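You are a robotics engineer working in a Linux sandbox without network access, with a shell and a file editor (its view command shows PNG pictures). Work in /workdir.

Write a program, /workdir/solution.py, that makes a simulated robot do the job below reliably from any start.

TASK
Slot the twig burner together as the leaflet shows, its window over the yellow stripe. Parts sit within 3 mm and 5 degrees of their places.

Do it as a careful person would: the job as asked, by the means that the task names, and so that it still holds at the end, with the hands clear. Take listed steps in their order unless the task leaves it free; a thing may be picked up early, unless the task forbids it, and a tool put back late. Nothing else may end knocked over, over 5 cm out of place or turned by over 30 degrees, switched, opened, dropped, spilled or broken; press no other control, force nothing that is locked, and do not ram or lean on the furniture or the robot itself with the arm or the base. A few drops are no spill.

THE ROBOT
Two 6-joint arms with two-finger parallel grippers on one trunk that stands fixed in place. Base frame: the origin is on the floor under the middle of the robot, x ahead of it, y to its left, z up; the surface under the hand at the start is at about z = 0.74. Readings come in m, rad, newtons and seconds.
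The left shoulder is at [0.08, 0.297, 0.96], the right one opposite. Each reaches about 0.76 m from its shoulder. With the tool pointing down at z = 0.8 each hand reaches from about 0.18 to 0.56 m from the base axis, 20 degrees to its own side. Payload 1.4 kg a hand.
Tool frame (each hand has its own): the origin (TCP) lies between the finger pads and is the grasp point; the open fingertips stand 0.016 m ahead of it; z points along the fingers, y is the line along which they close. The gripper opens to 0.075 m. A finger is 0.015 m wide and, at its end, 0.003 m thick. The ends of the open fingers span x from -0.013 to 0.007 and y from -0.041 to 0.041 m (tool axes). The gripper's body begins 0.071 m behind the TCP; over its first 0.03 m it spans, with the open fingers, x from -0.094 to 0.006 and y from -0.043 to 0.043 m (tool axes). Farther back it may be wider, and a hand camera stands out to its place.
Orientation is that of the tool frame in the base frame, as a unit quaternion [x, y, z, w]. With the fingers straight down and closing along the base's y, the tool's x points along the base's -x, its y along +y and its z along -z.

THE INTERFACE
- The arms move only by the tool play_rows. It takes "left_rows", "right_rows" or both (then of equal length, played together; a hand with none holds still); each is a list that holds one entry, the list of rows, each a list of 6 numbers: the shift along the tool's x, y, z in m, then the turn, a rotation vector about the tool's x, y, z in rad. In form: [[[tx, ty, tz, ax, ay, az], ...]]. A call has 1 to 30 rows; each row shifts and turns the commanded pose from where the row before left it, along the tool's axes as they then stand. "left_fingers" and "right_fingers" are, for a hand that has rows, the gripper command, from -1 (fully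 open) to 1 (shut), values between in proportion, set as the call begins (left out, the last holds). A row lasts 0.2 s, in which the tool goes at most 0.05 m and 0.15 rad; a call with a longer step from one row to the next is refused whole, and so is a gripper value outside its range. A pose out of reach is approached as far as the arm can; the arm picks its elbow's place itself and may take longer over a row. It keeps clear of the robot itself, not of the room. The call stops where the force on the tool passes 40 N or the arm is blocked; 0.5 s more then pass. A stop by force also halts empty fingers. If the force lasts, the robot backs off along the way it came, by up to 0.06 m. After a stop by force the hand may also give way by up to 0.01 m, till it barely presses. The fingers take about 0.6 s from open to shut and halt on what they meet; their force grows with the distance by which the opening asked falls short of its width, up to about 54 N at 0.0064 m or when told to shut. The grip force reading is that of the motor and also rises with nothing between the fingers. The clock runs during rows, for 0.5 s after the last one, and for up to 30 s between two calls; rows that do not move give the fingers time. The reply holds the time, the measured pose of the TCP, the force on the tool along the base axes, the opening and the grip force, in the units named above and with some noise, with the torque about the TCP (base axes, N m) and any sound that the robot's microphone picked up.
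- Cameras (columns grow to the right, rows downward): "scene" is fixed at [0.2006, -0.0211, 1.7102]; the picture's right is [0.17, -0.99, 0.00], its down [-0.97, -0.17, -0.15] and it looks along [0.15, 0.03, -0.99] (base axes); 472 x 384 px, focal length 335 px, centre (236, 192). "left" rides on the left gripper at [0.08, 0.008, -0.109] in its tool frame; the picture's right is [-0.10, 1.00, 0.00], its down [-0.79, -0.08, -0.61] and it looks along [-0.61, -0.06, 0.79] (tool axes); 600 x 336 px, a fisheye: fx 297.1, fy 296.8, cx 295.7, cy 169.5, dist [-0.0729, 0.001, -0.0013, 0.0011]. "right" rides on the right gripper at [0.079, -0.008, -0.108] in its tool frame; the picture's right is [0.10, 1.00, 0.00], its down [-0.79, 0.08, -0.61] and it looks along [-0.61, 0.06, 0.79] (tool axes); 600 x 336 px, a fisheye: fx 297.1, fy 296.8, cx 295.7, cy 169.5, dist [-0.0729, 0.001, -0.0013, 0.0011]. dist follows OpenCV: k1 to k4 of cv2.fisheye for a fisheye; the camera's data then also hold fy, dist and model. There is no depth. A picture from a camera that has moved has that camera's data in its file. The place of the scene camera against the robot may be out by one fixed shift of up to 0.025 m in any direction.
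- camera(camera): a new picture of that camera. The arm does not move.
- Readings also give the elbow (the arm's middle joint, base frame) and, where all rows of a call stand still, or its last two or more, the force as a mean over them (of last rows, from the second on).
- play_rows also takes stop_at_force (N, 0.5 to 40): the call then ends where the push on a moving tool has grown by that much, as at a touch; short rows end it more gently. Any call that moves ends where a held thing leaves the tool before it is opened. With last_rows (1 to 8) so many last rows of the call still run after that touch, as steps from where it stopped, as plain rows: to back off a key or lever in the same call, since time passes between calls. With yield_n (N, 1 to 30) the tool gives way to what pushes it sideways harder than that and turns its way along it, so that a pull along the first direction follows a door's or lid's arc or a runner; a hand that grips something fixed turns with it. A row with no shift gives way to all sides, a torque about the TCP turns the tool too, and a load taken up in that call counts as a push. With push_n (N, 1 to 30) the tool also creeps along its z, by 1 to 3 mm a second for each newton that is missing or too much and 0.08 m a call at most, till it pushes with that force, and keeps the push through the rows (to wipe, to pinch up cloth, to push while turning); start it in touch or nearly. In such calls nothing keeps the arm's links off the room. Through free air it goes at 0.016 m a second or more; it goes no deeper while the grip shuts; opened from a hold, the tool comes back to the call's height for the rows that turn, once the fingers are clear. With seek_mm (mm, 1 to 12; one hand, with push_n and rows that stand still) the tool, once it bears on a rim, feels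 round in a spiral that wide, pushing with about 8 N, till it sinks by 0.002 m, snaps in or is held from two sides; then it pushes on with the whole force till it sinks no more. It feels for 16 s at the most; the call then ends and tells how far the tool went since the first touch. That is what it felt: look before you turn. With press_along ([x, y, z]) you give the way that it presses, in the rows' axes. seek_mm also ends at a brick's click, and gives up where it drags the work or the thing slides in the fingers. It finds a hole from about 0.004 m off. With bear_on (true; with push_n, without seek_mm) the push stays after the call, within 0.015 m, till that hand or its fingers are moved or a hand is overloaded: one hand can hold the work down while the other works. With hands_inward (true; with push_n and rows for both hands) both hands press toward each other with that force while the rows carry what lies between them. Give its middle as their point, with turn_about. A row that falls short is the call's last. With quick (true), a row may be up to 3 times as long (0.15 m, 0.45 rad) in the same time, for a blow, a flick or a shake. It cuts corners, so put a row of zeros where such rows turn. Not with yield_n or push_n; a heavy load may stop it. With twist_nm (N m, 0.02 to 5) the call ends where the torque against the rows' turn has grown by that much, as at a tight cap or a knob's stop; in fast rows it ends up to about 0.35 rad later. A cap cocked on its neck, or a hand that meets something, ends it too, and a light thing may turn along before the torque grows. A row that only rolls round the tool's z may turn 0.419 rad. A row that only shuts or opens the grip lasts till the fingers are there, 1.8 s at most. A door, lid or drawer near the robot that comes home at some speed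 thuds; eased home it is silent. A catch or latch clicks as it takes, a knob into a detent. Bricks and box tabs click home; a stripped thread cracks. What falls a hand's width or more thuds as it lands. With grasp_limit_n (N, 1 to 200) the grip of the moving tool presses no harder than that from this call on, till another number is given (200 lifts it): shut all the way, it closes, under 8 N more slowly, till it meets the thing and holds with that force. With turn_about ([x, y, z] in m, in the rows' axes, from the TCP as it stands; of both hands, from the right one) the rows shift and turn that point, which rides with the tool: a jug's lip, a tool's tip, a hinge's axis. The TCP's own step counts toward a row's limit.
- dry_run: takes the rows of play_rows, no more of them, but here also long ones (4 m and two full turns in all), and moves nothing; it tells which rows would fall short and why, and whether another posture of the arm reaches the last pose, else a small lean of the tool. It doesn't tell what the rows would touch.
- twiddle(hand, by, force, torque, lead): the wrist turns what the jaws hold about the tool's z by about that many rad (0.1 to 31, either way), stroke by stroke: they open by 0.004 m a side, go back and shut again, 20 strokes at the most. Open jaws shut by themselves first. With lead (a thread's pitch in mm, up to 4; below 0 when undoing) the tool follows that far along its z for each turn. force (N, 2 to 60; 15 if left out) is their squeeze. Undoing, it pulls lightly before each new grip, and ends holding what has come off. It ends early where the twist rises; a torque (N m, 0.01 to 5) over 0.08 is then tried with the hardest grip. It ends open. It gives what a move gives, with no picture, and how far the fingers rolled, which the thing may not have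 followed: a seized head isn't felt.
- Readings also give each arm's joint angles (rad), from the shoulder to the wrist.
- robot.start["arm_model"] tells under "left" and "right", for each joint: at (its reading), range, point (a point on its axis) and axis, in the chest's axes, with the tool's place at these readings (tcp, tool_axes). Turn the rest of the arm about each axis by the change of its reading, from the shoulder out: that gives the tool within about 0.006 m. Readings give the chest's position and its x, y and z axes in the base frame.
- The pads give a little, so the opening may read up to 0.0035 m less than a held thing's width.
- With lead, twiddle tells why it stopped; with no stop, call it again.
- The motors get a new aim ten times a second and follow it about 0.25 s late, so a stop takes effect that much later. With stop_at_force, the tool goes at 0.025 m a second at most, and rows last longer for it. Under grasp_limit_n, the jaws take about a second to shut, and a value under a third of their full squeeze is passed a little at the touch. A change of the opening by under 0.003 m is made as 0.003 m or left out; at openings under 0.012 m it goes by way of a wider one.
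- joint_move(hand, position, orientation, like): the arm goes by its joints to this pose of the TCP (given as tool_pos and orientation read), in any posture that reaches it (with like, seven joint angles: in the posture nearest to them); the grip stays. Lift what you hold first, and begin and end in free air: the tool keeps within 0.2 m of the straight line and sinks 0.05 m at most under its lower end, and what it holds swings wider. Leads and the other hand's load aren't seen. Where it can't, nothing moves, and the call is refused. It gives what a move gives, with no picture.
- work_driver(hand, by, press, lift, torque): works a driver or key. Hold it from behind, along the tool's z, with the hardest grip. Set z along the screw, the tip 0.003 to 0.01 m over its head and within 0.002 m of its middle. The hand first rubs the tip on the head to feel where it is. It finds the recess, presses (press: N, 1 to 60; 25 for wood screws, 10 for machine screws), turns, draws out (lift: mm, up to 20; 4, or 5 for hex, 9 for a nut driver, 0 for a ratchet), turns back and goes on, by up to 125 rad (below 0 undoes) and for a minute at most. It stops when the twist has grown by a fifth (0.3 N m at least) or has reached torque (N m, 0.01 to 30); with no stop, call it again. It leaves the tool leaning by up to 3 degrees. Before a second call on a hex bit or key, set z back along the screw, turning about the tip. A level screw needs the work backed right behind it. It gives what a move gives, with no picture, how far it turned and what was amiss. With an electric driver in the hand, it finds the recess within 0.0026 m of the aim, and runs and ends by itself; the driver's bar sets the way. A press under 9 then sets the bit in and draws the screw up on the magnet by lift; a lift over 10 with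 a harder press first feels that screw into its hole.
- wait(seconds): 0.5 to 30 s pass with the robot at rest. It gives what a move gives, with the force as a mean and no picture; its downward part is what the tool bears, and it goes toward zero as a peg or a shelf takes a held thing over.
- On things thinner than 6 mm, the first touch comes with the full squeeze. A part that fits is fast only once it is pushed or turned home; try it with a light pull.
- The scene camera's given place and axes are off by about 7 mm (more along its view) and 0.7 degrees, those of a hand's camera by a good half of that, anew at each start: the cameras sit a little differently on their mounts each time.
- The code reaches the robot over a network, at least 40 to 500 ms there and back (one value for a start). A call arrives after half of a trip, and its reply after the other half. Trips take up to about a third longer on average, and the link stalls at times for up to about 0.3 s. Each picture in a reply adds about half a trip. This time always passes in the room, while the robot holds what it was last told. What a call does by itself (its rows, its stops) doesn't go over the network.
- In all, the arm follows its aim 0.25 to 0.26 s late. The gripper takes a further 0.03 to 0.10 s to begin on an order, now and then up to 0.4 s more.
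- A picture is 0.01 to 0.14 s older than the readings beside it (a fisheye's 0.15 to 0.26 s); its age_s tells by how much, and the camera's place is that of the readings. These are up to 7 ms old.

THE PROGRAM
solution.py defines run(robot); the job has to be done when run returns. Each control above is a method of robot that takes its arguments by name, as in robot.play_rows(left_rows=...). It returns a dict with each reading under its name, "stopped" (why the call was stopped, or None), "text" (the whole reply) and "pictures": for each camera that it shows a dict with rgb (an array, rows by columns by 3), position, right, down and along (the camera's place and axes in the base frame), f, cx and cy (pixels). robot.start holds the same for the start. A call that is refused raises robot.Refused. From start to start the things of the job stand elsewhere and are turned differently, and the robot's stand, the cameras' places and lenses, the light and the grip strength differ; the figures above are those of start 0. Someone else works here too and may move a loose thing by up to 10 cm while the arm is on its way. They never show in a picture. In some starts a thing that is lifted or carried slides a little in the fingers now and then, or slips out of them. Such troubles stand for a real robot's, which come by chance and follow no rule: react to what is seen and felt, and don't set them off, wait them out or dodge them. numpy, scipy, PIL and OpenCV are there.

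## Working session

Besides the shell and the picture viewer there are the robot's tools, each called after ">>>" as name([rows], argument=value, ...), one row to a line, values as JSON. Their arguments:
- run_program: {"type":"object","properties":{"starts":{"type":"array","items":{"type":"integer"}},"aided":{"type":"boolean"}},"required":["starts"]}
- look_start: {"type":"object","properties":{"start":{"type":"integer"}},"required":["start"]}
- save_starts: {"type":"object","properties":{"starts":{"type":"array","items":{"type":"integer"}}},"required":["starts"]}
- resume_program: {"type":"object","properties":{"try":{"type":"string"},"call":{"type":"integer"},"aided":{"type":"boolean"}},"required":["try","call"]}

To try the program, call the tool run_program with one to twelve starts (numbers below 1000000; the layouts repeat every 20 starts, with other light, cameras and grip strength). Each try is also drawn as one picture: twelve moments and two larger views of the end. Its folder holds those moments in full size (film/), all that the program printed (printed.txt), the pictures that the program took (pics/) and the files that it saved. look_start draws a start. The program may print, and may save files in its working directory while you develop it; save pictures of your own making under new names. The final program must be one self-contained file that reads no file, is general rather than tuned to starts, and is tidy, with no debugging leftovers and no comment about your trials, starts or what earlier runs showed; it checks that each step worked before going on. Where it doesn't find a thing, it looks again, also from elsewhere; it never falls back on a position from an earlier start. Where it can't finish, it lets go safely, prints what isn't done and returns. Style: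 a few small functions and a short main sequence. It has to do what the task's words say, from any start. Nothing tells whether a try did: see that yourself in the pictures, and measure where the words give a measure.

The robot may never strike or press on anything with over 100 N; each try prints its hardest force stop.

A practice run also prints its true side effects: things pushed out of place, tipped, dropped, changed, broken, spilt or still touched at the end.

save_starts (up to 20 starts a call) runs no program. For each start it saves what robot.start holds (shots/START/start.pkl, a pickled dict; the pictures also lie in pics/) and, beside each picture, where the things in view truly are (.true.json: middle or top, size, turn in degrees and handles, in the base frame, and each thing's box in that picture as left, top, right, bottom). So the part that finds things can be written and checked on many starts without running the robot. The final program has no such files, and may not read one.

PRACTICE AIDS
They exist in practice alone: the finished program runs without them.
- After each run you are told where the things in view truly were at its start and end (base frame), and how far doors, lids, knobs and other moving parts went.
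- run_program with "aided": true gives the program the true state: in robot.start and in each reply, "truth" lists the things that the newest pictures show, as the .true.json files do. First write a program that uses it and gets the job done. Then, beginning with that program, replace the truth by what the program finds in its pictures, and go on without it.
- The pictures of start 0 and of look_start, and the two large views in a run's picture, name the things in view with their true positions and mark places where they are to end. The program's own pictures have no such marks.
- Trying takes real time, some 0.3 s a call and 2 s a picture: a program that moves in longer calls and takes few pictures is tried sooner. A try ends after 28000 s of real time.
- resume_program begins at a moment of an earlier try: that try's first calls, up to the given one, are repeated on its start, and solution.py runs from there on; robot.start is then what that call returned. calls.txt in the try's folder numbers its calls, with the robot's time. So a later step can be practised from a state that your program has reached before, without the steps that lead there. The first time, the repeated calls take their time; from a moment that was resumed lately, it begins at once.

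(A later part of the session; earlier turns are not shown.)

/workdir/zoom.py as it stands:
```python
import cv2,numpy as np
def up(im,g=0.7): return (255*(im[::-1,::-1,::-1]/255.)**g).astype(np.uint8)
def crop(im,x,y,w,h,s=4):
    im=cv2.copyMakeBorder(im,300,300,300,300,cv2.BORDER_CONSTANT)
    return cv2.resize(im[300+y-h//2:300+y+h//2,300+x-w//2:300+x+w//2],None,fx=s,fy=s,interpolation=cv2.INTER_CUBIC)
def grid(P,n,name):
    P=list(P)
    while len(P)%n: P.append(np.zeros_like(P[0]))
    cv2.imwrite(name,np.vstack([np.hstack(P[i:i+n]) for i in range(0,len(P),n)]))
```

```bash
cd /workdir && cat src/70_job.py; cat build.py; cat devtail.py 2>/dev/null; cat res.py res3.py; cat sm lg fa; cat st.py; ls
```

```text
# ---------------------------------------------------------------- finding

def withdraw(bench):
    """Lifts the hands over whatever may stand about, and parks them."""
    for arm in bench.arms:
        if arm.tool[2, 3] < 0.93:
            arm.glide(raised(arm.tool, 0.93 - arm.tool[2, 3]))
    bench.wary = True
    for arm in bench.arms:
        park(bench, arm)


def locate(bench, things):
    """Searches the table for these things, with the fixed camera and then with those on the hands."""
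    withdraw(bench)
    picture = bench.snap(bench.overhead)
    if bench.leaflet.place is None:
        edge = bench.chart(picture, bench.overhead).leaflet() @ pose(turn=24 * DEG * Y)
        bench.leaflet.put(inverse(bench.overhead.pose) @ edge, doubt(3, 1), bench.overhead)
    missing = [thing for thing in things if not bench.search(picture, bench.overhead, thing)]
    for (x, y), arm in product(((0.32, 0.1), (0.24, 0.18), (0.42, 0.2)), bench.arms):
        if missing and not arm.held:
            go(bench, arm, pointing((x, y * np.sign(arm.chain.points[0, 1]), 0.97), 0, 0), 0.075)
            picture = bench.snap(arm)
            missing = [thing for thing in missing if not bench.search(picture, arm, thing)]
            park(bench, arm)
    if missing:
        raise Trouble(f'the {missing[0].name} is not to be found')
    bench.wary = False


def survey(bench):
    """Finds everything, and learns from the foot plate how far each arm is from its readings."""
    things = [bench.foot] + bench.combs + [bench.parts[7], bench.parts[0]]
    for arm in bench.arms:
        bench.sight(bench.lenses[arm], arm, arm)
    locate(bench, things)
    bench.wary = True
    for arm in bench.arms:
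        for _ in range(4):
            watch(bench, arm, [bench.foot], bench.foot.pose[:3, 3])
            picture = bench.snap(arm)
            if bench.search(picture, arm, bench.foot, moved=False) and bench.sight(picture, arm, bench.foot):
                break
        else:
            raise Trouble(f'the {arm.side} camera does not find the foot plate')
        with suppress(Trouble):
            go(bench, arm, pointing((0.33, 0.17 * np.sign(arm.chain.points[0, 1]), 0.98), 0, 0))
        bench.look(arm, arm, *things, *bench.parts)
        park(bench, arm)
    bench.wary, bench.surveyed = False, True


def base_of(part):
    return part.berth.base if part.berth else part


def in_place(bench, arm, part, shift):
    """Looks at a part that waits to be taken, allowing for a shift; tells whether it is still there."""
    bench.jog(base_of(part), shift)
    seen = bench.look(arm, base_of(part), part)
    return bool(seen[part]) and seen[base_of(part)] is not False


def seek(bench, part):
    """Finds a part that has slipped from the fingers."""
    withdraw(bench)
    bench.wary = False
    arm = min(bench.arms, key=lambda arm: np.linalg.norm(arm.tool[:3, 3] - part.pose[:3, 3]))
    if part.slot is None:
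        return locate(bench, [part])
    part.berth = part.slot
    bench.rack(part.slot.base)
    watch(bench, arm, [part], carry(part.pose, part.height * Z))
    if not in_place(bench, arm, part, 2):
        part.berth = None
        raise Trouble(f'the {part.name} has fallen')


# ---------------------------------------------------------------- taking

def choose_grip(bench, part):
    grip = best_grip(bench, part, part.seat)
    if grip is None:
        raise Trouble(f'no hand reaches both the {part.name} and its place')
    park(bench, bench.other(grip.arm))
    return grip


def close_in(bench, part, grip, opening):
    """Brings the open fingers round a part, looking again on the way; tells whether it stayed where it was."""
    def goal(height):
        return raised(part.pose @ grip.leaning @ grip.hold, height)

    go(bench, grip.arm, goal(part.hold + 0.025), opening)
    for height, shift in ((part.hold + 0.006, 1.5), (0, 0.7)):
        if not in_place(bench, grip.arm, part, shift):
            return False
        if not grip.arm.glide(goal(height)):
            raise Trouble(f'the {grip.arm.side} hand does not get to the {part.name}')
        grip.arm.settle(goal(height))
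    if not in_place(bench, grip.arm, part, 0.7):
        return False
    grip.arm.settle(goal(0))
    return True


def take(bench, part):
    """One try at taking a part up; returns the grip if it worked."""
    arm = choose_grip(bench, part).arm
    watch(bench, arm, [part], carry(part.pose, part.height * Z))
    if not in_place(bench, arm, part, 3):
        return None
    grip = choose_grip(bench, part)
    arm, opening = grip.arm, min(grip.span + 0.022, 0.075)
    try:
        if not close_in(bench, part, grip, opening):
            return None
    except Trouble:
        part.barred.append(arm.posture(part.pose @ grip.leaning @ grip.hold))
        return None
    arm.grip(0)
    note('gripped', arm, part)
    if abs(arm.opening - grip.span) > 0.002 + 0.03 * grip.span:
        arm.grip(opening)
        return None
    lift(bench, part, grip)
    return grip


def lift(bench, part, grip):
    """Raises a part that has just been gripped out of what it stands in."""
    arm, clear = grip.arm, raised(grip.arm.tool, headroom(bench, part))
    part.home = part.slot or part.home or Berth(bench.foot, inverse(bench.foot.pose) @ part.pose, 6 * MM)
    part.hand_to(arm)
    part.place, part.berth = part.place @ grip.leaning, None
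    part.loosen(doubt(1.5, 1.5), inverse(part.place))
    arm.held, arm.grasp = part, arm.opening
    arm.glide(clear, rest=2)
    arm.settle(clear, 4 * MM, 2)
    check_hold(bench, arm)
    note('lifted', arm, part)


def check_hold(bench, arm, *eyes):
    """Sees how the held part now sits in the fingers."""
    part = arm.held
    for slide in (0.7, 3, 8):
        part.loosen(doubt((slide, 0.1, slide), (0.1, slide, 0.1)), inverse(part.place))
        if all([bench.look(eye, part)[part] is not False for eye in (arm,) + eyes]):
            return


def pick(bench, part):
    for _ in range(6):
        grip = take(bench, part)
        if grip:
            return grip
        locate(bench, [base_of(part)])
    raise Trouble(f'the {part.name} could not be taken up')


# ---------------------------------------------------------------- fitting

def fit(bench, part, berth, flip=np.eye(4)):
    """Sets a held part into a berth and lets go."""
    fitting, arm = Fitting(bench, part, berth, flip), part.holder
    for _ in range(5):
        if not fitting.eyes:
            go(bench, arm, fitting.goal(0, 20 * (fitting.cornered and part.slot is not None), 20))
            check_hold(bench, arm)
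            fitting.post_lookout()
            checkpoint(bench, 'fit ' + part.name)
        if not fitting.line_up():
            locate(bench, [berth.base])
            fitting.eyes = []
            continue
        if fitting.insert():
            bench.jog(berth.base, 0.5)
            check_hold(bench, arm, *fitting.eyes[:-1])
            note('tried', arm, part)
            if sits(part, berth):
                return release(bench, fitting)
        fitting.back_out()
        check_hold(bench, arm)
        note('missed', arm, part)
    part.barred.append(arm.posture(fitting.goal(0, 0, -fitting.depth)))
    raise Trouble(f'the {part.name} does not go in')


def let_go(arm):
    """Takes the strain out of the arm, so that the hand does not spring away, opens it and lifts it."""
    part, arm.held = arm.held, None
    part.hand_to(None)
    arm.sweep([raised(arm.read, 2 * MM)], 0.045, 0.14)
    arm.grip(min(arm.grasp + 0.013, 0.075))
    arm.glide(raised(arm.tool, 0.045))


def release(bench, fitting):
    part, arm = fitting.part, fitting.arm
    let_go(arm)
    part.loosen(doubt(0.6, (3 if part in bench.parts[1:5] else 0.7, 0.5, 0.5)))
    for eye in fitting.eyes:
        bench.look(eye, part)
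    note('left', arm, part)
    if sits(part, fitting.berth) and fitting.berth in (part.seat, part.slot):
        part.berth = fitting.berth
    park(bench, bench.other(arm))


def liner_tops(bench, arm):
    """How far from the middle of the burner the top of each liner is seen to be."""
    liners = bench.parts[1:3]
    for _ in range(3):
        watch(bench, arm, liners, carry(bench.foot.pose, 0.11 * Z))
        bench.jog(bench.foot, 0.5)
        for liner in liners:
            liner.put(liner.seat.place @ pose(turn=np.sign(liner.seat.place[1, 3]) * 3.5 * DEG * X), doubt(0.4, (4, 0.3, 0.4)), bench.foot)
        seen = bench.look(arm, *liners)
        if all(seen[liner] for liner in liners):
            break
    return [carry(inverse(bench.foot.pose) @ liner.pose, liner.height * Z)[1] for liner in liners]


def right_liners(bench):
    """Looks whether a liner has tipped inward, and pushes it back with the shut fingers."""
    arm = min(bench.arms, key=lambda arm: np.linalg.norm(arm.tool[:3, 3] - bench.foot.pose[:3, 3]))
    park(bench, bench.other(arm))
    for _ in range(4):
        tops = liner_tops(bench, arm)
        say('  liner tops', np.array(tops) / MM)
        top = min(tops, key=abs)
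        if abs(top) > 0.029:
            return
        start, end = (bench.foot.pose @ pointing((0, y, 0.123), 0, 15) for y in (top - 0.019 * np.sign(top), 0.024 * np.sign(top)))
        go(bench, arm, raised(start, 0.035), 0)
        arm.glide(start)
        arm.settle(start, 2 * MM)
        arm.glide(end, pace=1.5 * MM)
        arm.glide(end, pace=1.5 * MM)
        arm.glide(raised(arm.tool, 0.04))
    raise Trouble('a liner does not stand upright')


def inspect(bench):
    """Looks the burner over from two sides; a part that does not sit in its place is no longer counted as done."""
    placed, seen = [part for part in bench.parts if part.done], []
    bench.jog(bench.foot, 1)
    for part in placed:
        part.loosen(doubt(1.2, (2.5 if part in placed[1:5] else 0.7, 0.7, 0.5)))
    for arm in bench.arms:
        if watch(bench, arm, [bench.foot] + placed[-4:], carry(bench.foot.pose, 0.1 * Z)):
            seen.append(bench.look(arm, *placed[::-1]))
        park(bench, arm)
    for part in placed:
        found = {look[part] for look in seen}
        note('inspected', arm, part)
        if False in found and True not in found or not sits(part, part.seat):
            part.berth = None


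# ---------------------------------------------------------------- the job

def assemble(bench, part):
    """Takes a part to its place; if it slips from the fingers, finds it again."""
    try:
        fit(bench, part, part.seat, pick(bench, part).flip)
    except Slip:
        say('  * slip', part.name, step_of(part.pose)[:3] / MM)
        part.holder.held = None
        part.hand_to(None)
        checkpoint(bench, 'slip ' + part.name)
        seek(bench, part)


def free_hands(bench):
    """Puts back what is held and parks the hands."""
    for arm in bench.arms:
        with suppress(Trouble, Slip, bench.robot.Refused):
            if arm.held:
                fit(bench, arm.held, arm.held.home)
        with suppress(Slip, bench.robot.Refused):
            if arm.held:
                arm.glide(raised(arm.tool, TABLE - arm.held.pose[2, 3]), stop_at_force=10)
        if arm.held:
            let_go(arm)
    with suppress(Trouble, bench.robot.Refused):
        withdraw(bench)
    bench.wary = False


def build(bench):
    """Goes on with the first part that is not in its place, and ends with a look at the whole."""
    for _ in range(2 * len(bench.parts)):
        done = [part.done for part in bench.parts]
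        if done != sorted(done, reverse=True) and any(done[max(done.index(False), 4) + 1:]):
            raise Trouble(f'the {bench.parts[done.index(False)].name} has left its place under other parts')
        part = bench.parts[done.index(False)]
        if part in (bench.parts[5], bench.parts[7]):
            right_liners(bench)
        checkpoint(bench, 'pick ' + part.name)
        assemble(bench, part)
        if bench.parts[-1].done:
            inspect(bench)
        if all(part.done for part in bench.parts):
            return


def run(robot):
    bench = Bench(robot)
    for _ in range(4):
        try:
            inspect(bench) if bench.surveyed else survey(bench)
            build(bench)
            break
        except (Trouble, robot.Refused) as trouble:
            print(f'Setback: {trouble}.')
            say('  * setback', trouble)
        finally:
            free_hands(bench)
    for part in bench.parts:
        if not part.done:
            print(f'Not done: the {part.name} is not in its place.')
"""build.py [final] | [resume TRY MARK script]"""
import sys,glob,pickle,base64,zlib,numpy as np
src=''.join(open(f).read() for f in sorted(glob.glob('/workdir/src/[0-8]*.py')))
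if sys.argv[1:2]!=['final']:
    extra='RESUME = None\n'
    if sys.argv[1:2]==['resume']:
        d=pickle.load(open(glob.glob(f'/workdir/runs/{sys.argv[2]}*/dev.pkl')[0],'rb'))
        name,call,state=[m for m in d['marks'] if m[0]==sys.argv[3]][-1]
        for p in d['start']['pictures'].values(): p['rgb']=np.zeros_like(p['rgb'])
        extra='RESUME = %r\nMARK = %r\n'%(base64.b64encode(zlib.compress(pickle.dumps(dict(start=d['start'],state=state,call=call)))).decode(),name)+open(sys.argv[4]).read()
        print('call',call)
    elif sys.argv[1:2]==['with']: extra+=open(sys.argv[2]).read()
    src+='\n'+extra+open('/workdir/devtail.py').read()
open('/workdir/solution.py','w').write(src); compile(src,'s','exec')


# ================================================================ development only
import pickle, time, traceback, base64, zlib
np.set_printoptions(precision=1, suppress=True, linewidth=220)
DEV = dict(calls=0, pics=0, looks=[], marks=[], bench=None, log=open('log.txt', 'w'), truth={})
def say(*a): print(*a, file=DEV['log'], flush=True)
def snapshot(b):
    def keep(o): return {k: (v.copy() if isinstance(v, np.ndarray) else v) for k, v in vars(o).items() if isinstance(v, (np.ndarray, float, int, bool, str)) or v is None}
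    A = [dict(keep(a), chain=keep(a.chain), reply={k: v for k, v in a.reply.items() if k not in ('pictures', 'truth', 'arm_model')}, held=a.held and a.held.name) for a in b.arms]
    B = [dict(keep(o), holder=o.holder and o.holder.side, at=None if not getattr(o, 'berth', None) else 'seat' if o.done else 'slot') for o in [b.foot] + b.combs + b.parts + [b.leaflet, b.overhead]]
    return dict(arms=A, bodies=B, cover=b.belief.cover.copy(), extra=keep(b))
def restore(b, s):
    bodies = [b.foot] + b.combs + b.parts + [b.leaflet, b.overhead]
    for a, d in zip(b.arms, s['arms']):
        d = dict(d); vars(a.chain).update(d.pop('chain')); held = d.pop('held')
        vars(a).update({k: (v.copy() if isinstance(v, np.ndarray) else v) for k, v in d.items()}); a.held = next((o for o in bodies if o.name == held), None); a.shape = hand_shape(a.opening / MM)
    for o, d in zip(bodies, s['bodies']):
        vars(o).update({k: v for k, v in d.items() if k == 'place'}); o.holder = next((a for a in b.arms if a.side == d['holder']), None)
        if isinstance(o, Part): o.berth = getattr(o, d['at']) if d.get('at') else None if 'at' in d or d['taken'] and not d['done'] else o.seat if d['done'] else o.slot
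    b.belief.cover = s['cover'].copy(); vars(b).update(s['extra'])
def checkpoint(b, name):
    DEV['marks'].append((name, DEV['calls'], snapshot(b))); say('== mark', name, 'call', DEV['calls'])
def note(tag, arm, part):
    b = DEV['bench']; e = step_of(inverse(facing(part, part.seat)) @ part.pose)
    sd = np.sqrt(np.diag(b.belief.spread(adjoint(inverse(part.pose)) @ (part.slopes() - b.foot.slopes()))))
    g = step_of(pose(part.height * Z) @ inverse(pose(part.height * Z))) if not part.holder else None
    say('  >', tag, 'off', e[:3] / MM, e[3:] / DEG, 'sd', sd[:3] / MM, sd[3:] / DEG, 'F', np.array(arm.reply.get(arm.side + '_mean force', arm.reply[arm.side + '_contact_force'])), 'w', arm.opening, 'lag', (arm.read - arm.aim)[:3, 3] / MM,
        'tcp in part', (inverse(part.pose) @ arm.tool)[:3, 3] / MM, 'call', DEV['calls'])
def detail(f):
    R = f.rim[:3, :3]; now = step_of(inverse(f.rim) @ f.part.pose @ f.corner); a = f.arm
    top = (inverse(f.rim) @ a.tool)[:3, 3] / MM
    lag = step_of(inverse(f.rim) @ a.aim @ inverse(a.read) @ f.rim)
    return 'rot (%.1f %.1f %.1f)' % tuple(now[3:] / DEG) + ' lag (%.0f %.0f %.0f / %.1f %.1f %.1f)' % tuple(np.r_[lag[:3] / MM, lag[3:] / DEG]) + ' F (%.1f %.1f %.1f)' % tuple(R.T @ a.reply.get(a.side + '_mean force', a.reply[a.side + '_contact_force'])) + ' sg %d %d' % tuple(f.signs[:2])
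class Spy:
    def __init__(s, robot): s.robot = robot; s.start = robot.start; s.Refused = robot.Refused
    def __getattr__(s, name):
        def call(**kw):
            r = getattr(s.robot, name)(**kw); DEV['calls'] += 1
            for x in r.get('truth') or []: DEV['truth'].setdefault(x['name'], {})[DEV['calls']] = DEV['truth'].get(x['name'], {}).get(DEV['calls'], []) + [x]
            if name == 'camera': DEV['pics'] += 1
            odd = [l for l in r['text'].split('\n') if not l.startswith(('left_', 'right_', 'time_s', 'chest', 'truth')) and 'joints allow' not in l]
            if name != 'camera' and (r['stopped'] or any(odd)): say('  !', DEV['calls'], name, ' '.join(odd)[:200])
            return r
        return call
_snap, _sight = Bench.snap, Bench.sight
def snap(b, arm):
    p = _snap(b, arm); DEV['looks'].append(dict(call=DEV['calls'], side=arm.side, state=snapshot(b), data=p.data, seen=[]))
    say(''); print('look', len(DEV['looks']) - 1, arm.side[0], end=' ', file=DEV['log'])
    return p
def sight(b, picture, arm, body, *a, **k):
    b.last = None; before = inverse(arm.camera()[0]) @ (arm.tool if body is arm else body.pose)
    r = _sight(b, picture, arm, body, *a, **k); e = b.last
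    d = step_of(inverse(before) @ inverse(arm.camera()[0]) @ (arm.tool if body is arm else body.pose))
    name = getattr(body, 'name', 'fingers')
    if e is not None:
        print(f"| {name} {'ok' if r else 'NO'} n{len(e.index)} q{e.quality:.2f} d{np.linalg.norm(d[:3]) / MM:.1f}/{np.linalg.norm(d[3:]) / DEG:.1f}", end=' ', file=DEV['log'])
        if DEV['looks']: DEV['looks'][-1]['seen'].append((name, r, e.pixel + e.across * (e.slope @ e.step)[:, None], e.along, e.share.sum(1)))
    return r
Bench.snap, Bench.sight = snap, sight
_say = say
def say(*a): _say('\n' + a[0], *a[1:]) if a[0] and DEV.get('open') else _say(*a); DEV['open'] = not a[0]
_init = Bench.__init__
def init(b, robot):
    if RESUME:
        s = pickle.loads(zlib.decompress(base64.b64decode(RESUME))); robot.start = s['start']; DEV['calls'] = s['call']
    _init(b, robot); DEV['bench'] = b
    if RESUME: restore(b, s['state'])
Bench.__init__ = init
_run = run
def run(robot):
    spy = Spy(robot); t = time.process_time()
    try: (RESUME_RUN if RESUME else _run)(spy)
    except Exception: say('\n'.join(l for l in traceback.format_exc().split('\n') if 'File' in l or 'Error' in l or 'Trouble:' in l)); print(traceback.format_exc().split('\n')[-2])
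    start = {k: v for k, v in spy.start.items() if k != 'truth'}
    pickle.dump(dict(start=start, looks=DEV['looks'], marks=DEV['marks'], truth=DEV['truth']), open('dev.pkl', 'wb'))
    print('calls', DEV['calls'], 'pics', DEV['pics'], 'cpu', round(time.process_time() - t))
def RESUME_RUN(robot):
    b = Bench(robot); what, name = MARK.split(' ', 1); b.surveyed = True
    p = b.parts[[p.name for p in b.parts].index(name)]
    try:
        if what == 'fit': p.home = p.slot; fit(b, p, p.seat, inverse(b.foot.pose @ p.seat.place) @ facing(p, p.seat))
        if what == 'slip': seek(b, p)
        build(b)
    finally: free_hands(b)
def RESUME_RUN(robot):
    b = Bench(robot); what, name = MARK.split(' ', 1)
    p = b.parts[[p.name for p in b.parts].index(name)]
    if what == 'fit': fit(b, p, p.seat, inverse(b.foot.pose @ p.seat.place) @ facing(p, p.seat))
    else: assemble(b, p)
    if name == 'plain plate': assemble(b, b.parts[6])
#!/usr/bin/env python3
"""sm RUN: one summary for each try"""
import sys,glob,re
for d in sorted(glob.glob(f'/workdir/runs/{sys.argv[1]}*'),key=lambda d:int(d.split('start')[1])):
    out=[];g=''
    for l in open(d+'/log.txt'):
        if l.startswith('== mark pick'): out.append('\n  ' if len(sys.argv)>2 else ' |'); out.append(''.join(w[0] for w in l.split()[3:-2]).upper()+'@'+l.split()[-1]+' ')
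        elif l.startswith('  grip '): g=re.findall(r'[-\d.]+',l); g=f'{l.split()[1][0]}{g[1]}'+(f'/{g[2]}' if g[2]!='0' else '')+(f'L{g[3]}' if g[3]!='0' and '026' not in d else '')
        elif '> gripped' in l: out.append(g)
        elif '> missed' in l: out.append('x')
        elif l.startswith('  search') and len(out): out.append(' S:'+l.split()[1][0]+re.findall(r'-?\d\.\d+',l)[0]+' ')
        elif l.startswith('  !'):
            m=re.search(r'\(row \d+: ([^;)]*)|hand\): ([^;]*)',l); t=(m.group(1) or m.group(2))[:26] if m else l[8:70].strip()
            if t not in ''.join(out[-3:]): out.append(' !'+l.split()[1]+' '+t+' ')
        elif 'liner tops' in l: out.append(' tops'+re.sub(r'\s+',' ',l[12:]).strip())
        elif l.startswith('  *'): out.append(' '+l.strip()+' ')
        elif 'Trouble:' in l or 'Error' in l: out.append(' ## '+l.strip()[-100:])
    print(d.split('/')[-1],''.join(out))
#!/bin/bash
grep -v '^look' runs/$1*/log.txt | grep . | sed 's/  */ /g; s/\[ /\[/g; s/ sd \[[^]]*\] \[[^]]*\]//' | cut -c1-${2:-200}
#!/usr/bin/env python3
"""fa RUN part-substring: the course of each fitting attempt"""
import sys,glob,re
for d in sorted(glob.glob(f'/workdir/runs/{sys.argv[1]}*'),key=lambda d:int(d.split('start')[1])):
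    on=False;row=[];n=0
    for l in open(d+'/log.txt'):
        if l.startswith('== mark'): on=sys.argv[2] in l and ('fit' in l); name=l.split()[3][0]; n=0
        elif on and l.startswith('     ') and '[' in l:
            v=re.findall(r'\[([^]]*)\]',l); o=[float(x) for x in v[-1].split()]
            row.append(('V%.1f:'%float(v[0]) if 'side' in l else l.split()[0][0] if l.split()[0][0].isalpha() else '')+'%.0f,%.0f,%.0f'%tuple(o))
        elif on and 'leans' in l: row.append('L%.1f/%.1f'%tuple(float(x) for x in l.split()[1:3]))
        elif on and ('> missed' in l or '> left' in l):
            n+=1
            if n<=int(sys.argv[3] if len(sys.argv)>3 else 3): print(d.split('start')[1],name,' '.join(row).replace('-0,','0,'),l.split()[1].upper()[0])
            row=[]
from dev import *
_t=open('/workdir/devtail.py').read(); exec(_t[_t.index('def restore'):_t.index('def checkpoint')])
def runof(run): return pickle.load(open(glob.glob(f'/workdir/runs/{run}*/dev.pkl')[0],'rb'))
def bench_at(run,look=-1,mark=None):
    d=runof(run)
    class R: start=d['start']
    b=Bench(R); restore(b,[m for m in d['marks'] if m[0]==mark][-1][2] if mark else d['looks'][look]['state']); return b
build.py
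cal.pkl
dev.py
devtail.py
e1.py
e2.py
e3.py
ed.py
exp1.py
exp2.py
exp3.py
exp4.py
exp5.py
exp6.py
exp_motion.py
fa
footfits.pkl
fs.py
geo0.py
lay.py
lay_t.py
lg
lib0.py
names.py
pics
plot.py
rect.py
res.py
res2.py
res3.py
runs
shots
show.py
sm
solution.py
src
src_026
src_028
st.py
start0
t1.py
t10.py
t11.py
t12.py
t13.py
t14.py
t15.py
t16.py
t17.py
t18.py
t19.py
t2.py
t20.py
t21.py
t22.py
t23.py
t24.py
t25.py
t26.py
t3.py
t4.py
t5.py
t6.py
t7.py
t8.py
t9.py
view
zoom.py
```

```bash
cd /workdir && cp -r src src_032 && ./sm 032 | cut -c1-700; ./fa 032 side 2 | cut -c1-260; cat dev.py show.py
```

```text
032_start80  |FG@13 r15L11 |LL@53 r25x |RL@112 r15 |RSP@152 l15 |LSP@196 l15 tops[ 36.2 -36.3] |PP@242 l20x |WP@344 l15 tops[ 35.9 -36.3] |FT@405 r20 |LPB@445 l0/20 |UPB@482  S:s0.63  S:s0.63  S:s0.63  S:s0.63  S:s0.63  S:s0.63  * setback the upper pot bar could not be taken up  * setback the fire grate has left its place under other parts  * setback the fire grate has left its place under other parts  * setback the fire grate has left its place under other parts 
032_start81  |FG@13 l-10 |LL@50 l25 |RL@93 r20x |RSP@157 l15 |LSP@203 l15 tops[ 35.8 -36.3] |PP@251 l20 |WP@312 l15 tops[ 36.9 -35.4] |FT@376 l15 |LPB@422 l0/35 |UPB@459 l5/35
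032_start82  |FG@13 l0 |LL@52 r20 |RL@94 r15 |RSP@142 l15 |LSP@191 l15 tops[ 36.3 -36.3] |PP@233 l40 |WP@297 l20 tops[ 36.5 -36.2] |FT@360 r15 |LPB@401 l15 |UPB@438 l20/20
032_start84  |FG@13 r15 |LL@50 r15x |RL@103 r15 |RSP@143 l15x |LSP@204 l15xxx tops[ 36.3 -35.8] |PP@306 l30 |WP@416 l15 tops[ 37.6 -35.6] |FT@480 r15 |LPB@518 l15/20 |UPB@558 l15/20
032_start85  |FG@13 l15 |LL@54 l35 |RL@99 r15 |RSP@150 l15 |LSP@201 l15 tops[ 35.5 -36. ] |PP@253 l30 |WP@312 l15 !328 the held thing left the to  * slip window plate [481.2 207.7 788.8]  * setback the window plate has fallen  |WP@340 l15 tops[ 35.9 -36.2] |FT@405 l15 |LPB@448 l15 |UPB@489 l15/20 * setback the fire grate has left its place under other parts  * setback the fire grate has left its place under other parts  * setback the fire grate has left its place under other parts 
032_start86  |FG@13 r15 |LL@51 r25 |RL@93 r25 |RSP@140 l15 |LSP@186 l15 tops[ 36.4 -36.1] |PP@236 l40 |WP@303 l20 tops[ 36.9 -35.7] |FT@366 r20 |LPB@411 l15 |UPB@452 l25/20 * setback the fire grate has left its place under other parts  * setback the fire grate has left its place under other parts  * setback the fire grate has left its place under other parts  * setback the fire grate has left its place under other parts 
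032_start87  |FG@13 l20 |LL@55 r30 |RL@102 r15 |RSP@145 l25 |LSP@192 l20 tops[ 35.7 -36.1] |PP@242 l55 |WP@310 l25 tops[ 36.1 -36.2] |FT@366 r30 |LPB@408 l20 |UPB@449 l35/-40
032_start88  |FG@13 l15 |LL@54 r35 |RL@95 r20xxxxx * setback the right liner does not go in xxxxx !360 the force on the tool chan  |RL@373  S:s0.54  * setback no hand reaches both the right liner and its place  |RL@392  * setback no hand reaches both the right liner and its place  |RL@398  * setback no hand reaches both the right liner and its place 
032_start89  |FG@16 r15 |LL@51 r20 |RL@96 r15 |RSP@143  S:s0.22  S:l0.39  S:s0.22  S:l0.39  S:s0.22  S:l0.38  S:s0.21  S:l0.39  S:s0.22  S:l0.38  S:s0.22  S:l0.38  * setback the right side plate could not be taken up  |RSP@198  S:s0.22  S:l0.39  S:s0.22  S:l0.37  S:s0.22  S:l0.4  S:s0.22  S:l0.4  S:s0.22  S:l0.39  S:s0.22  S:l0.39  * setback the right side plate could not be taken up  |RSP@252  S:s0.22  S:l0.39  S:s0.21  S:l0.39  S:s0.22  S:l0.39  S:s0.22  S:l0.39  S:s0.21  S:l0.39  S:s0.22  S:l0.4  * setback the right side plate could not be taken up  |RSP@306  S:s0.21  S:l0.4  S:s0.22  S:l0.4  S:s0.21  S:l0.4  S:s0.22  S:l0.39  S:s0.21  S:l0.38  S:s0.21  S:l0.4  * setback the right side pl
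032_start91  |FG@12 r20 |LL@54 r35 |RL@101 r20xxxx |RSP@198 l15xxxx |LSP@287 l15xxxxx * setback the left side plate does not go in xxxxx !587 the force on the tool chan  |LSP@598  S:s0.59  S:s0.6  S:s0.6  S:s0.6  S:s0.61  S:s0.6  * setback the left side plate could not be taken up  |LSP@633  S:s0.6  S:s0.61  S:s0.6  S:s0.6  S:s0.6  S:s0.6  * setback the left side plate could not be taken up  |LSP@669  S:s0.6  S:s0.6  S:s0.6  S:s0.61  S:s0.6  S:s0.6  * setback the left side plate could not be taken up 
032_start94  |FG@13 l-10 |LL@56 r15 |RL@101 r15 |RSP@146 l15x |LSP@219 l15xx tops[ 36.2 -36.1] |PP@302 l30 |WP@363 l20 tops[ 36.6 -36.2] |FT@424 r15 |LPB@464 l15/35 |UPB@503 l10/35
032_start95  |FG@13 l-15 |LL@58 r15 |RL@107 r15 |RSP@153 l15x |LSP@220 l15x tops[ 35.9 -35.6] |PP@286 l25x |WP@397 l15 tops[ 36.2 -35.4] |FT@478 r15 |LPB@523 l10/35 |UPB@564 l10/20
80 r -5,-2,1 -4,-2,1 -4,-1,1 -4,1,1 -3,4,-3 -4,2,-3 -3,2,-3 -2,3,-3 2,3,-3 0,2,-7 L
80 l -4,-4,1 -4,-4,1 -4,-3,1 -6,1,0 -6,3,-1 -6,0,-3 -4,-1,-3 -2,-1,-3 0,-2,-7 L
81 r -6,-1,-1 -6,0,-3 -6,-1,-4 -5,1,-3 -3,2,-4 3,2,-4 1,0,-8 L
81 l -4,-4,0 -4,-3,0 -5,-2,0 -5,-1,-0 -6,1,-0 -6,5,-3 -6,0,-3 -5,-1,-3 -2,-1,-3 2,0,-4 0,0,-7 L
82 r -4,-1,0 -4,-1,0 -3,0,0 -3,2,-0 -2,4,-0 -1,6,-3 -4,1,-3 -2,2,-3 2,2,-4 0,2,-7 L
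82 l -5,-5,1 -5,-4,1 -6,-2,1 -7,2,-0 -6,-1,-3 -2,-2,-3 3,-2,-4 -1,0,-7 L
84 r -5,-2,1 -5,-1,1 -5,0,1 -4,1,0 -3,4,-3 -4,2,-3 -3,2,-3 -1,2,-3 -3,1,-1 M
84 r -4,-2,1 -4,-1,1 -4,1,-0 -4,1,-2 -2,2,-2 1,1,-7 L
84 l -5,-5,1 -5,-5,1 -5,-3,1 -6,-1,1 -6,0,-2 -5,-3,-3 -4,-4,-3 -3,-4,-3 -2,-4,-2 -2,-5,-0 M
84 l -4,-4,-2 -4,-3,-3 -4,-2,-2 -5,-1,-2 -5,0,-3 -4,-2,-3 -3,-3,-3 3,-3,-3 1,-3,-7 M
85 r -4,-1,0 -4,-1,-0 -4,0,-0 -3,1,-0 -4,5,-4 -6,2,-3 -4,3,-3 -2,3,-3 3,4,-3 1,2,-8 L
85 l -4,-4,1 -4,-4,0 -5,-3,0 -5,-2,0 -6,2,0 -5,5,-2 -4,-1,-4 -4,-2,-3 2,-2,-4 0,0,-7 L
86 r -3,-2,0 -3,-2,0 -3,-2,0 -3,0,-0 -2,4,-4 -3,2,-3 -2,2,-3 2,2,-3 0,0,-7 L
86 l -4,-5,1 -4,-5,0 -4,-4,0 -5,-1,0 -6,4,-3 -6,0,-3 -5,-2,-3 0,-3,-3 -1,-2,-8 L
87 r -4,-2,1 -4,-2,1 -3,1,-2 -4,1,-3 1,1,-3 0,1,-6 L
87 l -5,-4,1 -4,-4,1 -6,0,1 -6,2,0 -6,0,-3 -3,-1,-3 3,-1,-3 -1,-2,-7 L
91 r -3,-2,7 M
91 r -4,-1,6 M
91 l -5,-5,-2 -5,-4,-2 -6,-2,-2 -5,0,-2 -6,1,-2 -5,-2,-3 -5,-2,-3 -2,-3,-3 4,-3,-3 0,-3,-7 M
91 l -5,-4,2 -6,-2,1 -6,-1,1 -6,0,1 -6,4,1 -8,10,1 M
91 l s-1,0,3 l-2,0,2 l-2,0,0 s-1,0,2 l-1,0,1 l-1,0,1 s-1,-1,2 l0,-1,1 l-1,-1,1 s-1,3,2 l0,3,1 l-1,3,1 s-1,-2,3 l-1,-3,1 l0,-2,1 M
91 l s0,0,2 l-1,0,1 l-2,-1,0 s1,0,3 l-2,0,1 l-2,0,0 s2,-1,3 l0,-1,1 l0,-1,0 s0,2,2 l-1,2,1 l0,2,1 s0,-2,3 l0,-2,1 l0,-2,1 M
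94 r -4,-3,0 -4,-2,0 -4,-1,0 -3,0,0 -2,4,-3 -4,2,-3 -2,2,-3 -3,1,-0 M
94 r -2,-3,1 -2,-3,1 -2,-2,1 -2,-1,1 -1,3,-3 -3,1,-3 -1,2,-3 1,0,-6 L
94 l -4,-5,1 -4,-4,1 -5,-2,0 -5,0,-2 -4,-2,-4 -3,-2,-3 3,-3,-4 1,-4,-7 M
94 l -2,-4,1 -2,-4,1 -3,-2,1 -3,-1,1 -4,1,-0 -4,-2,-3 -1,-3,-3 -2,-3,-1 M
95 r -5,-2,1 -5,-2,1 -5,0,1 -5,0,0 -4,4,-2 -7,2,-2 -6,2,-2 -5,2,-2 -4,3,-2 -3,1,-0 M
95 r -4,-2,2 -4,-1,1 -4,0,1 -3,2,1 -3,4,-3 -4,2,-2 -3,2,-2 -2,2,-2 1,1,-6 L
95 l -5,-5,1 -5,-4,0 -5,-4,0 -5,-3,0 -9,2,-1 -8,0,-3 -6,-2,-3 -3,-2,-3 0,-2,-2 -2,-1,0 M
95 l -4,-4,1 -4,-3,1 -4,-3,1 -4,-1,0 -4,4,-1 -4,1,-3 -3,-1,-3 -2,-2,-3 4,-1,-3 0,-1,-7 L
import pickle,sys,glob,os,time,json
def load(*names):
    for n in names: exec(compile(open(f'/workdir/src/{n}.py').read(),n,'exec'),globals())
load(*[os.path.basename(f)[:-3] for f in sorted(glob.glob('/workdir/src/[0-8]*.py'))])
from zoom import *
np.set_printoptions(linewidth=200,precision=2,suppress=True)
def pic_of(r): return Picture(list(r['pictures'].values())[0])
def draw(pic,items,s=3,box=None,g=0.7,flip=True):
    """items: list of (Edges,color)"""
    im=(255*(pic.rgb[:,:,::-1]/255.)**g).astype(np.uint8)
    im=cv2.resize(im,None,fx=s,fy=s,interpolation=cv2.INTER_CUBIC)
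    for e,col in items:
        for k,(p,a) in enumerate(zip(e.pixel,e.along)):
            c=col if not hasattr(e,'share') or e.share[k].sum()>0.4 else (0,0,255)
            A=((p-0.4*a+0.5)*s-0.5)*16;B=((p+0.4*a+0.5)*s-0.5)*16
            cv2.line(im,tuple(int(v) for v in A),tuple(int(v) for v in B),c,1,cv2.LINE_AA,4)
    if box is not None:
        x,y,w,h=box; im=cv2.copyMakeBorder(im,300*s,300*s,300*s,300*s,0); x=int(x-w/2+300)*s;y=int(y-h/2+300)*s
        im=im[y:y+h*s,x:x+w*s]
    return np.ascontiguousarray(im[::-1,::-1]) if flip and 'dist' in pic.data else im
rng=np.random.default_rng(0)
def fit_one(pic,shape,place,sig=(8e-3,0.04),others=(),n=3,cov=None):
    spread=np.diag([sig[0]**2]*3+[sig[1]**2]*3)
    A=adjoint(inverse(place))
    cam=np.diag([(sig[0]*0.7)**2]*3+[(sig[1]*.5)**2]*3)
    spread=spread*0.5+A@cam@A.T if cov is None else cov
    for k in range(n):
        e=Edges(pic,shape,place,[(shape,place)]+list(others))
        if len(e.index)<8: return place,None
        e.match(spread,rng); place=stepped(place,e.step)
        if k==0: lead=e.lead
        spread=np.linalg.inv(e.firm/60+np.linalg.inv(spread))
    e.lead=lead
    return place,e
def shape_fit(make,par,free,obs,it=4):
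    """obs: list of [pic,place,others]; refines shape parameters and places"""
    for _ in range(it):
        S=make(par);D=[]
        for f in free:
            S2=make({**par,f:par[f]+0.01}); 
            D.append(((S2.a[S.edge]*(1-S.share[:,None])+S2.b[S.edge]*S.share[:,None])-S.point)/0.01)
        H=np.eye(len(free))/4**2;b=np.zeros(len(free));res=[]
        for o in obs:
            o[1],e=fit_one(o[0],S,o[1],(1e-3,0.005),o[2],2)
            if e is None: continue
            e.search(4,5); miss,near=e.weights(e.step,1.2 if _<it-2 else 0.7); sh=near/(near.sum(1,keepdims=True)+0.15)
            w=sh.sum(1); r=(sh*miss).sum(1)/(w+1e-9)
            Jp=np.stack([np.sum(d[e.index]*e.slope[:,:3],1) for d in D],1); Jc=e.slope
            Hc=np.linalg.inv(Jc.T*w@Jc+np.diag([1e4]*3+[400]*3)); X_=Jp.T*w@Jc
            H+=Jp.T*w@Jp-X_@Hc@X_.T; b+=Jp.T@(w*r)-X_@Hc@(Jc.T@(w*r)); res.append(np.sqrt((w*r*r).sum()/w.sum()))
        d=np.linalg.solve(H,b)
        for f,x in zip(free,d): par[f]+=x
    sd=np.sqrt(np.diag(np.linalg.inv(H)))
    print(' '.join(f'{f}={par[f]:.2f}({s:.2f})' for f,s in zip(free,sd)),'rms',np.mean(res).round(2))
    return par
def ray(pic,uv):
    d=pic.data; m=(np.array(uv,float)-(d['cx'],d['cy']))/(d['f'],d.get('fy',d['f'])); r=np.linalg.norm(m)
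    if 'dist' not in d: return unit(np.r_[m,1])
    t=r
    for _ in range(20): t=r/np.polyval(np.r_[d['dist'][::-1],1],t*t)
    return np.r_[m/r*np.sin(t),np.cos(t)]
def hit(pic,C,uv,n,c):
    v=C[:3,:3]@ray(pic,uv); o=C[:3,3]; return o+v*(c-o@n)/(v@n)
def tool_of(r,side): return pose(r[side+'_tool_pos'],Rotation.from_quat(r[side+'_orientation']).as_matrix())
"""show.py TRY looks... : overlays"""
import sys,glob,pickle,cv2,numpy as np
from zoom import grid
d=pickle.load(open(glob.glob(f'/workdir/runs/{sys.argv[1]}*/dev.pkl')[0],'rb')); out=[]
opt=dict(a.split('=') for a in sys.argv[2:] if '=' in a); s=float(opt.get('s',1.5)); raw='raw' in opt
for i in [int(a) for a in sys.argv[2:] if '=' not in a]:
    L=d['looks'][i]; im=(255*(L['data']['rgb'][:,:,::-1]/255.)**float(opt.get('g',.7))).astype(np.uint8); im=cv2.resize(im,None,fx=s,fy=s,interpolation=cv2.INTER_CUBIC); c=None
    for name,r,px,al,sh in L['seen']:
        if opt.get('at','?') in name: c=px.mean(0)
        for p,a,w in zip(px,al,sh):
            if not raw: cv2.line(im,tuple(int(v) for v in ((p-.4*a+.5)*s-.5)*16),tuple(int(v) for v in ((p+.4*a+.5)*s-.5)*16),((0,255,0) if r else (0,255,255)) if w>.4 else (0,0,255),1,cv2.LINE_AA,4)
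    if 'at' in opt:
        c=(300,168) if c is None else c; w,h=int(opt.get('w',800)),int(opt.get('h',640)); im=cv2.copyMakeBorder(im,h,h,w,w,0); x,y=int(c[0]*s+w/2),int(c[1]*s+h/2); im=im[y:y+h,x:x+w]
    im=np.ascontiguousarray(im[::-1,::-1]) if 'dist' in L['data'] else im; cv2.putText(im,str(i),(5,22),0,.7,(255,0,255),2); out.append(im)
grid(out,int(opt.get('n',2)),'/workdir/view/a.png')
```

```bash
cd /workdir && awk '/mark fit left side plate/,/liner tops/' runs/032_start84/log.txt | grep . | sed 's/  */ /g; s/\[ /\[/g' | cut -c1-250 | head -70; ./fa 032 liner 1 | cut -c1-200;  ./fa 032 grate 1 | cut -c1-200
```

```text
== mark fit left side plate call 223
look 65 r | foot plate ok n137 q0.80 d0.8/0.1 | left side plate ok n145 q0.80 d3.4/0.8 | fire grate ok n44 q0.70 d0.3/0.0 | left liner ok n63 q0.84 d0.1/0.1 | right side plate ok n156 q0.76 d0.1/0.1 
look 66 l | foot plate ok n79 q0.82 d0.5/0.0 | left side plate ok n67 q0.71 d0.1/0.0 | fire grate ok n181 q0.61 d0.4/0.1 | left liner ok n76 q0.81 d0.2/0.0 | right liner ok n75 q0.84 d0.2/0.3 | right side plate ok n143 q0.67 d0.3/0.1 
 [-3. -3. -3.5 5. 4. ] [-4.6 -4.8 1. ]
 [-3. -3. -3.9 5. 4. 0. 6. ] [-4.7 -4.8 1. ]
 [-3. -3. -4.3 5. 4. 0. 12. ] [-4.9 -3.1 0.9]
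 [-3. -3. -4.7 5. 4. 0. 18. ] [-5.5 -1.4 0.7]
 [-3. -3. -5.1 5. 4. 0. 24. ] [-5.6 0. -1.6]
 [-3 0 -9 5 4 0 3] [-5. -2.6 -3. ]
 [0 0 -8 5 4 12 4] [-4. -3.8 -2.7]
 [0 0 -8 5 4 19 4] [-2.9 -4. -2.7]
 [0 0 -8 5 4 26 4] [-2.2 -4.4 -2.5]
 [0. 0. -16.] [-1.9 -4.8 -0.1]
look 67 l | foot plate ok n53 q0.74 d1.0/0.1 | left side plate ok n67 q0.66 d0.1/0.1 
 > missed off [4.5 -6.4 26.7] [-0.4 0.3 0. ] sd [1.3 0.5 0.7] [0.2 0.5 0.2] F [-1. 1.2 -3.2] w 0.0026 lag [-6.5 3.7 -9.3] tcp in part [-1.7 0. 130. ] call 242
look 68 r | foot plate ok n138 q0.81 d0.5/0.1 | left side plate ok n137 q0.74 d0.6/0.1 | fire grate ok n44 q0.74 d0.4/0.0 | left liner ok n43 q0.72 d0.2/0.5 | right side plate ok n155 q0.76 d0.1/0.1 
look 69 l | foot plate ok n53 q0.74 d0.1/0.0 | left side plate ok n67 q0.66 d0.0/0.0 | fire grate ok n184 q0.63 d0.5/0.1 | left liner ok n23 q0.85 d0.0/0.0 | right liner ok n71 q0.83 d0.1/0.2 | right side plate ok n119 q0.65 d0.4/0.2 
 [-3. -3. -3.5 5. 4. ] [-4. -3.8 -2.1]
 [-3. -3. -3.9 5. 4. 0. 6. ] [-4.4 -2.9 -2.6]
 [-3. -3. -4.3 5. 4. 0. 12. ] [-4.4 -2.1 -2.3]
 [-3. -3. -4.7 5. 4. 0. 18. ] [-4.6 -0.7 -2.3]
 [-3. -3. -5.1 5. 4. 0. 24. ] [-5. 0.4 -2.6]
 [-3 0 -9 5 4 0 3] [-4.4 -1.8 -3.1]
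 [0 0 -8 5 4 12 4] [-3.2 -2.8 -3. ]
 [0 0 -8 5 4 19 4] [2.8 -3.1 -3.3]
 [0. 0. -16.] [1. -2.9 -6.7]
look 70 l | foot plate ok n58 q0.73 d0.3/0.1 | left side plate ok n66 q0.62 d0.2/0.0 
look 71 r | foot plate ok n135 q0.79 d0.6/0.1 | left side plate ok n117 q0.76 d0.3/0.2 
 > tried off [-1.6 -3.4 0.2] [-0.5 0.6 -0.3] sd [0.4 0.4 0.3] [0.2 0.2 0.2] F [-2. 1.2 3.2] w 0.0026 lag [-8.7 2.8 1.2] tcp in part [-1.8 -0. 130.2] call 260
look 72 l | foot plate ok n55 q0.67 d0.6/0.1 | left side plate ok n65 q0.71 d0.1/0.0 
 > missed off [1.5 -4.2 24.4] [-0.1 0.1 -0.5] sd [1.3 0.4 0.7] [0.2 0.5 0.2] F [-0.2 -0.6 -3.3] w 0.0026 lag [-5.5 2.6 -12.3] tcp in part [-1.8 -0. 130.1] call 263
look 73 r | foot plate ok n139 q0.82 d0.0/0.1 | left side plate ok n130 q0.78 d0.2/0.1 | fire grate ok n44 q0.69 d0.3/0.0 | left liner ok n59 q0.83 d0.1/0.1 | right side plate ok n155 q0.77 d0.0/0.1 
look 74 l | foot plate ok n49 q0.71 d0.1/0.0 | left side plate ok n66 q0.70 d0.0/0.0 | fire grate ok n194 q0.64 d0.4/0.1 | left liner ok n24 q0.86 d0.1/0.1 | right liner ok n74 q0.85 d0.1/0.2 | right side plate ok n125 q0.67 d0.4/0.2 
 [-3. -3. -3.5 5. 4. ] [-4.4 -3.6 1. ]
 [-3. -3. -3.9 5. 4. 0. 6. ] [-4.3 -3.8 0.9]
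 [-3. -3. -4.3 5. 4. 0. 12. ] [-5.2 -1.8 0.4]
 [-3. -3. -4.7 5. 4. 0. 18. ] [-5.5 -0.4 -2.5]
 [-3 0 -9 5 4 0 3] [-5. -1.7 -2.9]
 [0 0 -8 5 4 12 4] [-3.4 -3.8 -3.2]
 [0 0 -8 5 4 19 4] [2.5 -3.8 -3.5]
 [0. 0. -16.] [1.3 -3.4 -6.6]
look 75 l | foot plate ok n65 q0.69 d0.3/0.1 | left side plate ok n66 q0.61 d0.1/0.0 
look 76 r | foot plate ok n135 q0.80 d0.2/0.0 | left side plate ok n117 q0.76 d0.5/0.3 
 > tried off [-1.7 -3.5 0.2] [-0.3 0.7 -0.5] sd [0.4 0.4 0.3] [0.2 0.2 0.2] F [-0.3 0.8 2.9] w 0.0026 lag [-8.7 2.9 2.3] tcp in part [-2. -0.1 130.2] call 279
look 77 l | foot plate ok n56 q0.64 d0.4/0.0 | left side plate ok n65 q0.70 d0.0/0.0 
 > missed off [-0.5 -4.9 23.5] [-0.6 0.3 -0.3] sd [1.3 0.4 0.7] [0.2 0.5 0.2] F [3.1 -1.3 -3.4] w 0.0026 lag [-6.5 2.6 -11.9] tcp in part [-1.9 -0. 130.2] call 282
look 78 r | foot plate ok n139 q0.82 d0.0/0.0 | left side plate ok n128 q0.79 d0.5/0.1 | fire grate ok n44 q0.71 d0.4/0.0 | left liner ok n54 q0.79 d0.1/0.1 | right side plate ok n155 q0.77 d0.0/0.1 
look 79 l | foot plate ok n50 q0.70 d0.0/0.0 | left side plate ok n65 q0.71 d0.0/0.0 | fire grate ok n198 q0.65 d0.2/0.1 | left liner ok n24 q0.83 d0.1/0.1 | right liner ok n75 q0.85 d0.1/0.2 | right side plate ok n125 q0.65 d0.3/0.1 
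 [-3. -3. -3.5 5. 4. ] [-2.4 -3.1 -2.1]
 [-3. -3. -3.9 5. 4. 0. 6. ] [-2.5 -1.9 -2.4]
 [-3. -3. -4.3 5. 4. 0. 12. ] [-3.5 -0.8 -2.5]
 [-3 0 -9 5 4 0 3] [-3.5 -1. -2.8]
 [0 0 -8 5 4 12 4] [-1.9 -2.3 -3.1]
 [0 0 -8 5 4 19 4] [-1.2 -2.8 -3. ]
 [0. 0. -16.] [-0.6 -2.6 -6.8]
look 80 l | foot plate ok n55 q0.73 d0.7/0.1 | left side plate ok n65 q0.63 d0.2/0.1 
look 81 r | foot plate ok n136 q0.79 d0.2/0.0 | left side plate ok n117 q0.76 d0.9/0.4 
 > tried off [-0.9 -3. -0. ] [-0.5 0.8 -0.1] sd [0.4 0.4 0.3] [0.2 0.2 0.2] F [0.7 -0.7 2.8] w 0.0026 lag [-8. 1. 1.9] tcp in part [-2. -0.1 130.2] call 298
look 82 r | foot plate ok n135 q0.80 d0.1/0.0 | left side plate ok n123 q0.75 d0.2/0.7 
look 83 l | foot plate ok n36 q0.61 d0.6/0.1 | left side plate ok n72 q0.77 d0.3/0.4 
 > left off [-1.1 -2.7 0. ] [-1.2 0.8 0.1] sd [0.4 0.5 0.3] [0.3 0.2 0.2] F [-0.5 -0.5 0.1] w 0.0156 lag [-1.4 -2.4 -3.8] tcp in part [-2.4 -4.4 173.6] call 303
look 84 l | foot plate ok n56 q0.77 d1.2/0.1 | left liner ok n59 q0.83 d0.2/3.5 | right liner ok n61 q0.82 d0.3/3.2 
 liner tops [36.3 -35.8]
80 l -4,-1,-1 -4,0,-1 -3,0,-2 -4,1,-6 -5,0,-5 -2,1,-5 -2,0,-1 M
80 r -4,-4,-0 -4,-3,-0 -4,-2,-0 -6,1,-1 -4,0,-6 -2,-2,-6 4,-2,-4 0,0,-8 L
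81 l -5,-4,-2 -5,-3,-2 -5,-1,-2 -6,2,-3 -5,0,-7 -1,0,-6 -2,0,-9 L
81 r -3,-4,-1 -3,-4,-1 -3,-2,-1 -4,2,-1 -5,2,-3 -5,0,-6 -1,-1,-5 -3,1,-2 M
82 l -4,-2,-0 -4,-2,-0 -4,1,-5 -4,1,-4 -1,1,-4 0,0,-7 L
82 r -5,-4,-1 -6,-4,-1 -6,-3,-1 -8,1,-2 -7,0,-6 -5,-2,-5 -2,-3,-5 2,-3,-4 -1,-1,-8 L
84 l -6,-2,1 -8,1,-1 -9,2,-0 M
84 r -5,-4,-1 -4,-3,-2 -5,0,-2 -7,2,-3 -7,0,-7 -4,-1,-6 1,-1,-6 -1,1,-9 L
85 l -4,-3,-2 -4,-2,-2 -5,0,-2 -6,3,-4 -6,1,-7 -4,-1,-6 1,-1,-6 -2,0,-9 L
85 r -3,-3,-1 -3,-2,-1 -3,0,-1 -4,3,-2 -4,3,-2 -5,4,-2 -3,0,-6 2,-1,-6 -1,1,-8 L
86 l -3,-3,-1 -2,-2,-2 -3,0,-2 -2,0,-5 -4,-1,-5 0,0,-5 0,-1,-8 L
86 r -4,-4,-0 -4,-4,-0 -5,-3,-0 -7,2,-1 -5,0,-6 -2,-2,-6 2,-2,-5 -1,0,-8 L
87 l -4,-3,-1 -4,-3,-1 -4,-1,-1 -3,2,-3 -4,0,-5 -2,1,-4 1,2,-4 -2,0,-8 L
87 r -5,-4,-1 -6,-3,-1 -6,-1,-1 -7,3,-3 -5,0,-7 -1,0,-7 -1,0,-9 L
88 l -6,-3,-1 -5,-2,-1 -6,0,-4 -6,0,-5 -2,1,-5 1,2,-3 -1,-1,-8 L
88 r -3,-3,5 M
88 r s-1,0,6 l-1,0,5 l-2,0,4 s-3,0,6 l-2,0,4 l-3,0,4 s-3,-1,5 l-3,-1,5 l-3,-1,5 s-3,0,5 l-3,1,5 l-3,1,4 s-3,-1,6 l-3,-1,5 l-3,-2,4 M
89 l -3,-3,-0 -4,0,-2 -4,0,-6 -1,1,-7 -2,1,-9 L
89 r -4,-4,1 -4,-3,0 -4,-2,0 -4,-1,1 -5,2,-1 -4,0,-6 -2,-2,-5 2,-1,-4 0,-1,-7 L
91 l -4,-2,-1 -4,-2,-2 -4,-2,-2 -3,1,-5 -3,0,-5 -1,0,-4 -2,-1,-9 L
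91 r -4,-4,-1 -4,-4,-1 -4,-3,-1 -5,1,-1 -6,3,-3 -5,0,-7 -1,0,-6 -3,1,-2 M
94 l -5,-2,-0 -5,-1,-1 -4,1,-4 -5,1,-4 0,1,-5 0,0,-8 L
94 r -4,-4,-1 -4,-4,-1 -5,0,-1 -6,2,-2 -4,0,-7 1,-1,-6 -1,0,-8 L
95 l -5,-3,-0 -5,-2,-0 -4,-1,-0 -4,2,-3 -6,0,-5 0,1,-4 -1,0,-8 L
95 r -3,-4,-1 -4,-3,-1 -3,-1,-2 -5,2,-2 -6,3,-2 -6,3,-2 -4,0,-6 -1,-1,-6 0,0,-8 L
80 f -3,-3,-3 -2,1,-4 -3,0,-6 0,-2,-5 1,1,-6 L
81 f -3,-4,-4 -2,-1,-4 -2,2,-5 -2,0,-7 2,-1,-6 0,0,-9 L
82 f -4,-3,-3 -4,0,-3 -4,0,-7 2,-1,-6 -2,0,-8 L
84 f -3,-2,-4 -3,-1,-4 -4,-1,-5 2,-1,-5 0,0,-8 L
85 f -3,-5,-4 -2,-2,-5 -2,1,-4 -3,0,-6 0,-1,-6 -1,0,-8 L
86 f -2,-4,-2 -1,0,-4 -1,0,-6 2,-1,-6 1,-1,-8 L
87 f -3,-4,-4 -3,0,-4 -3,0,-7 0,-1,-6 0,0,-9 L
88 f -2,-4,-5 -3,0,-5 -4,1,-7 1,0,-6 -1,0,-8 L
89 f -3,-3,-1 -3,0,-2 -3,0,-6 2,-1,-5 -1,0,-8 L
91 f -2,-3,-4 -2,1,-4 -3,1,-6 0,-1,-6 -1,0,-9 L
94 f 0,-3,-5 -1,-1,-5 -1,0,-9 2,0,-8 0,-1,-9 L
95 f -3,-4,-4 -2,-3,-4 -3,1,-5 -2,0,-5 2,-1,-8 0,0,-8 L
```

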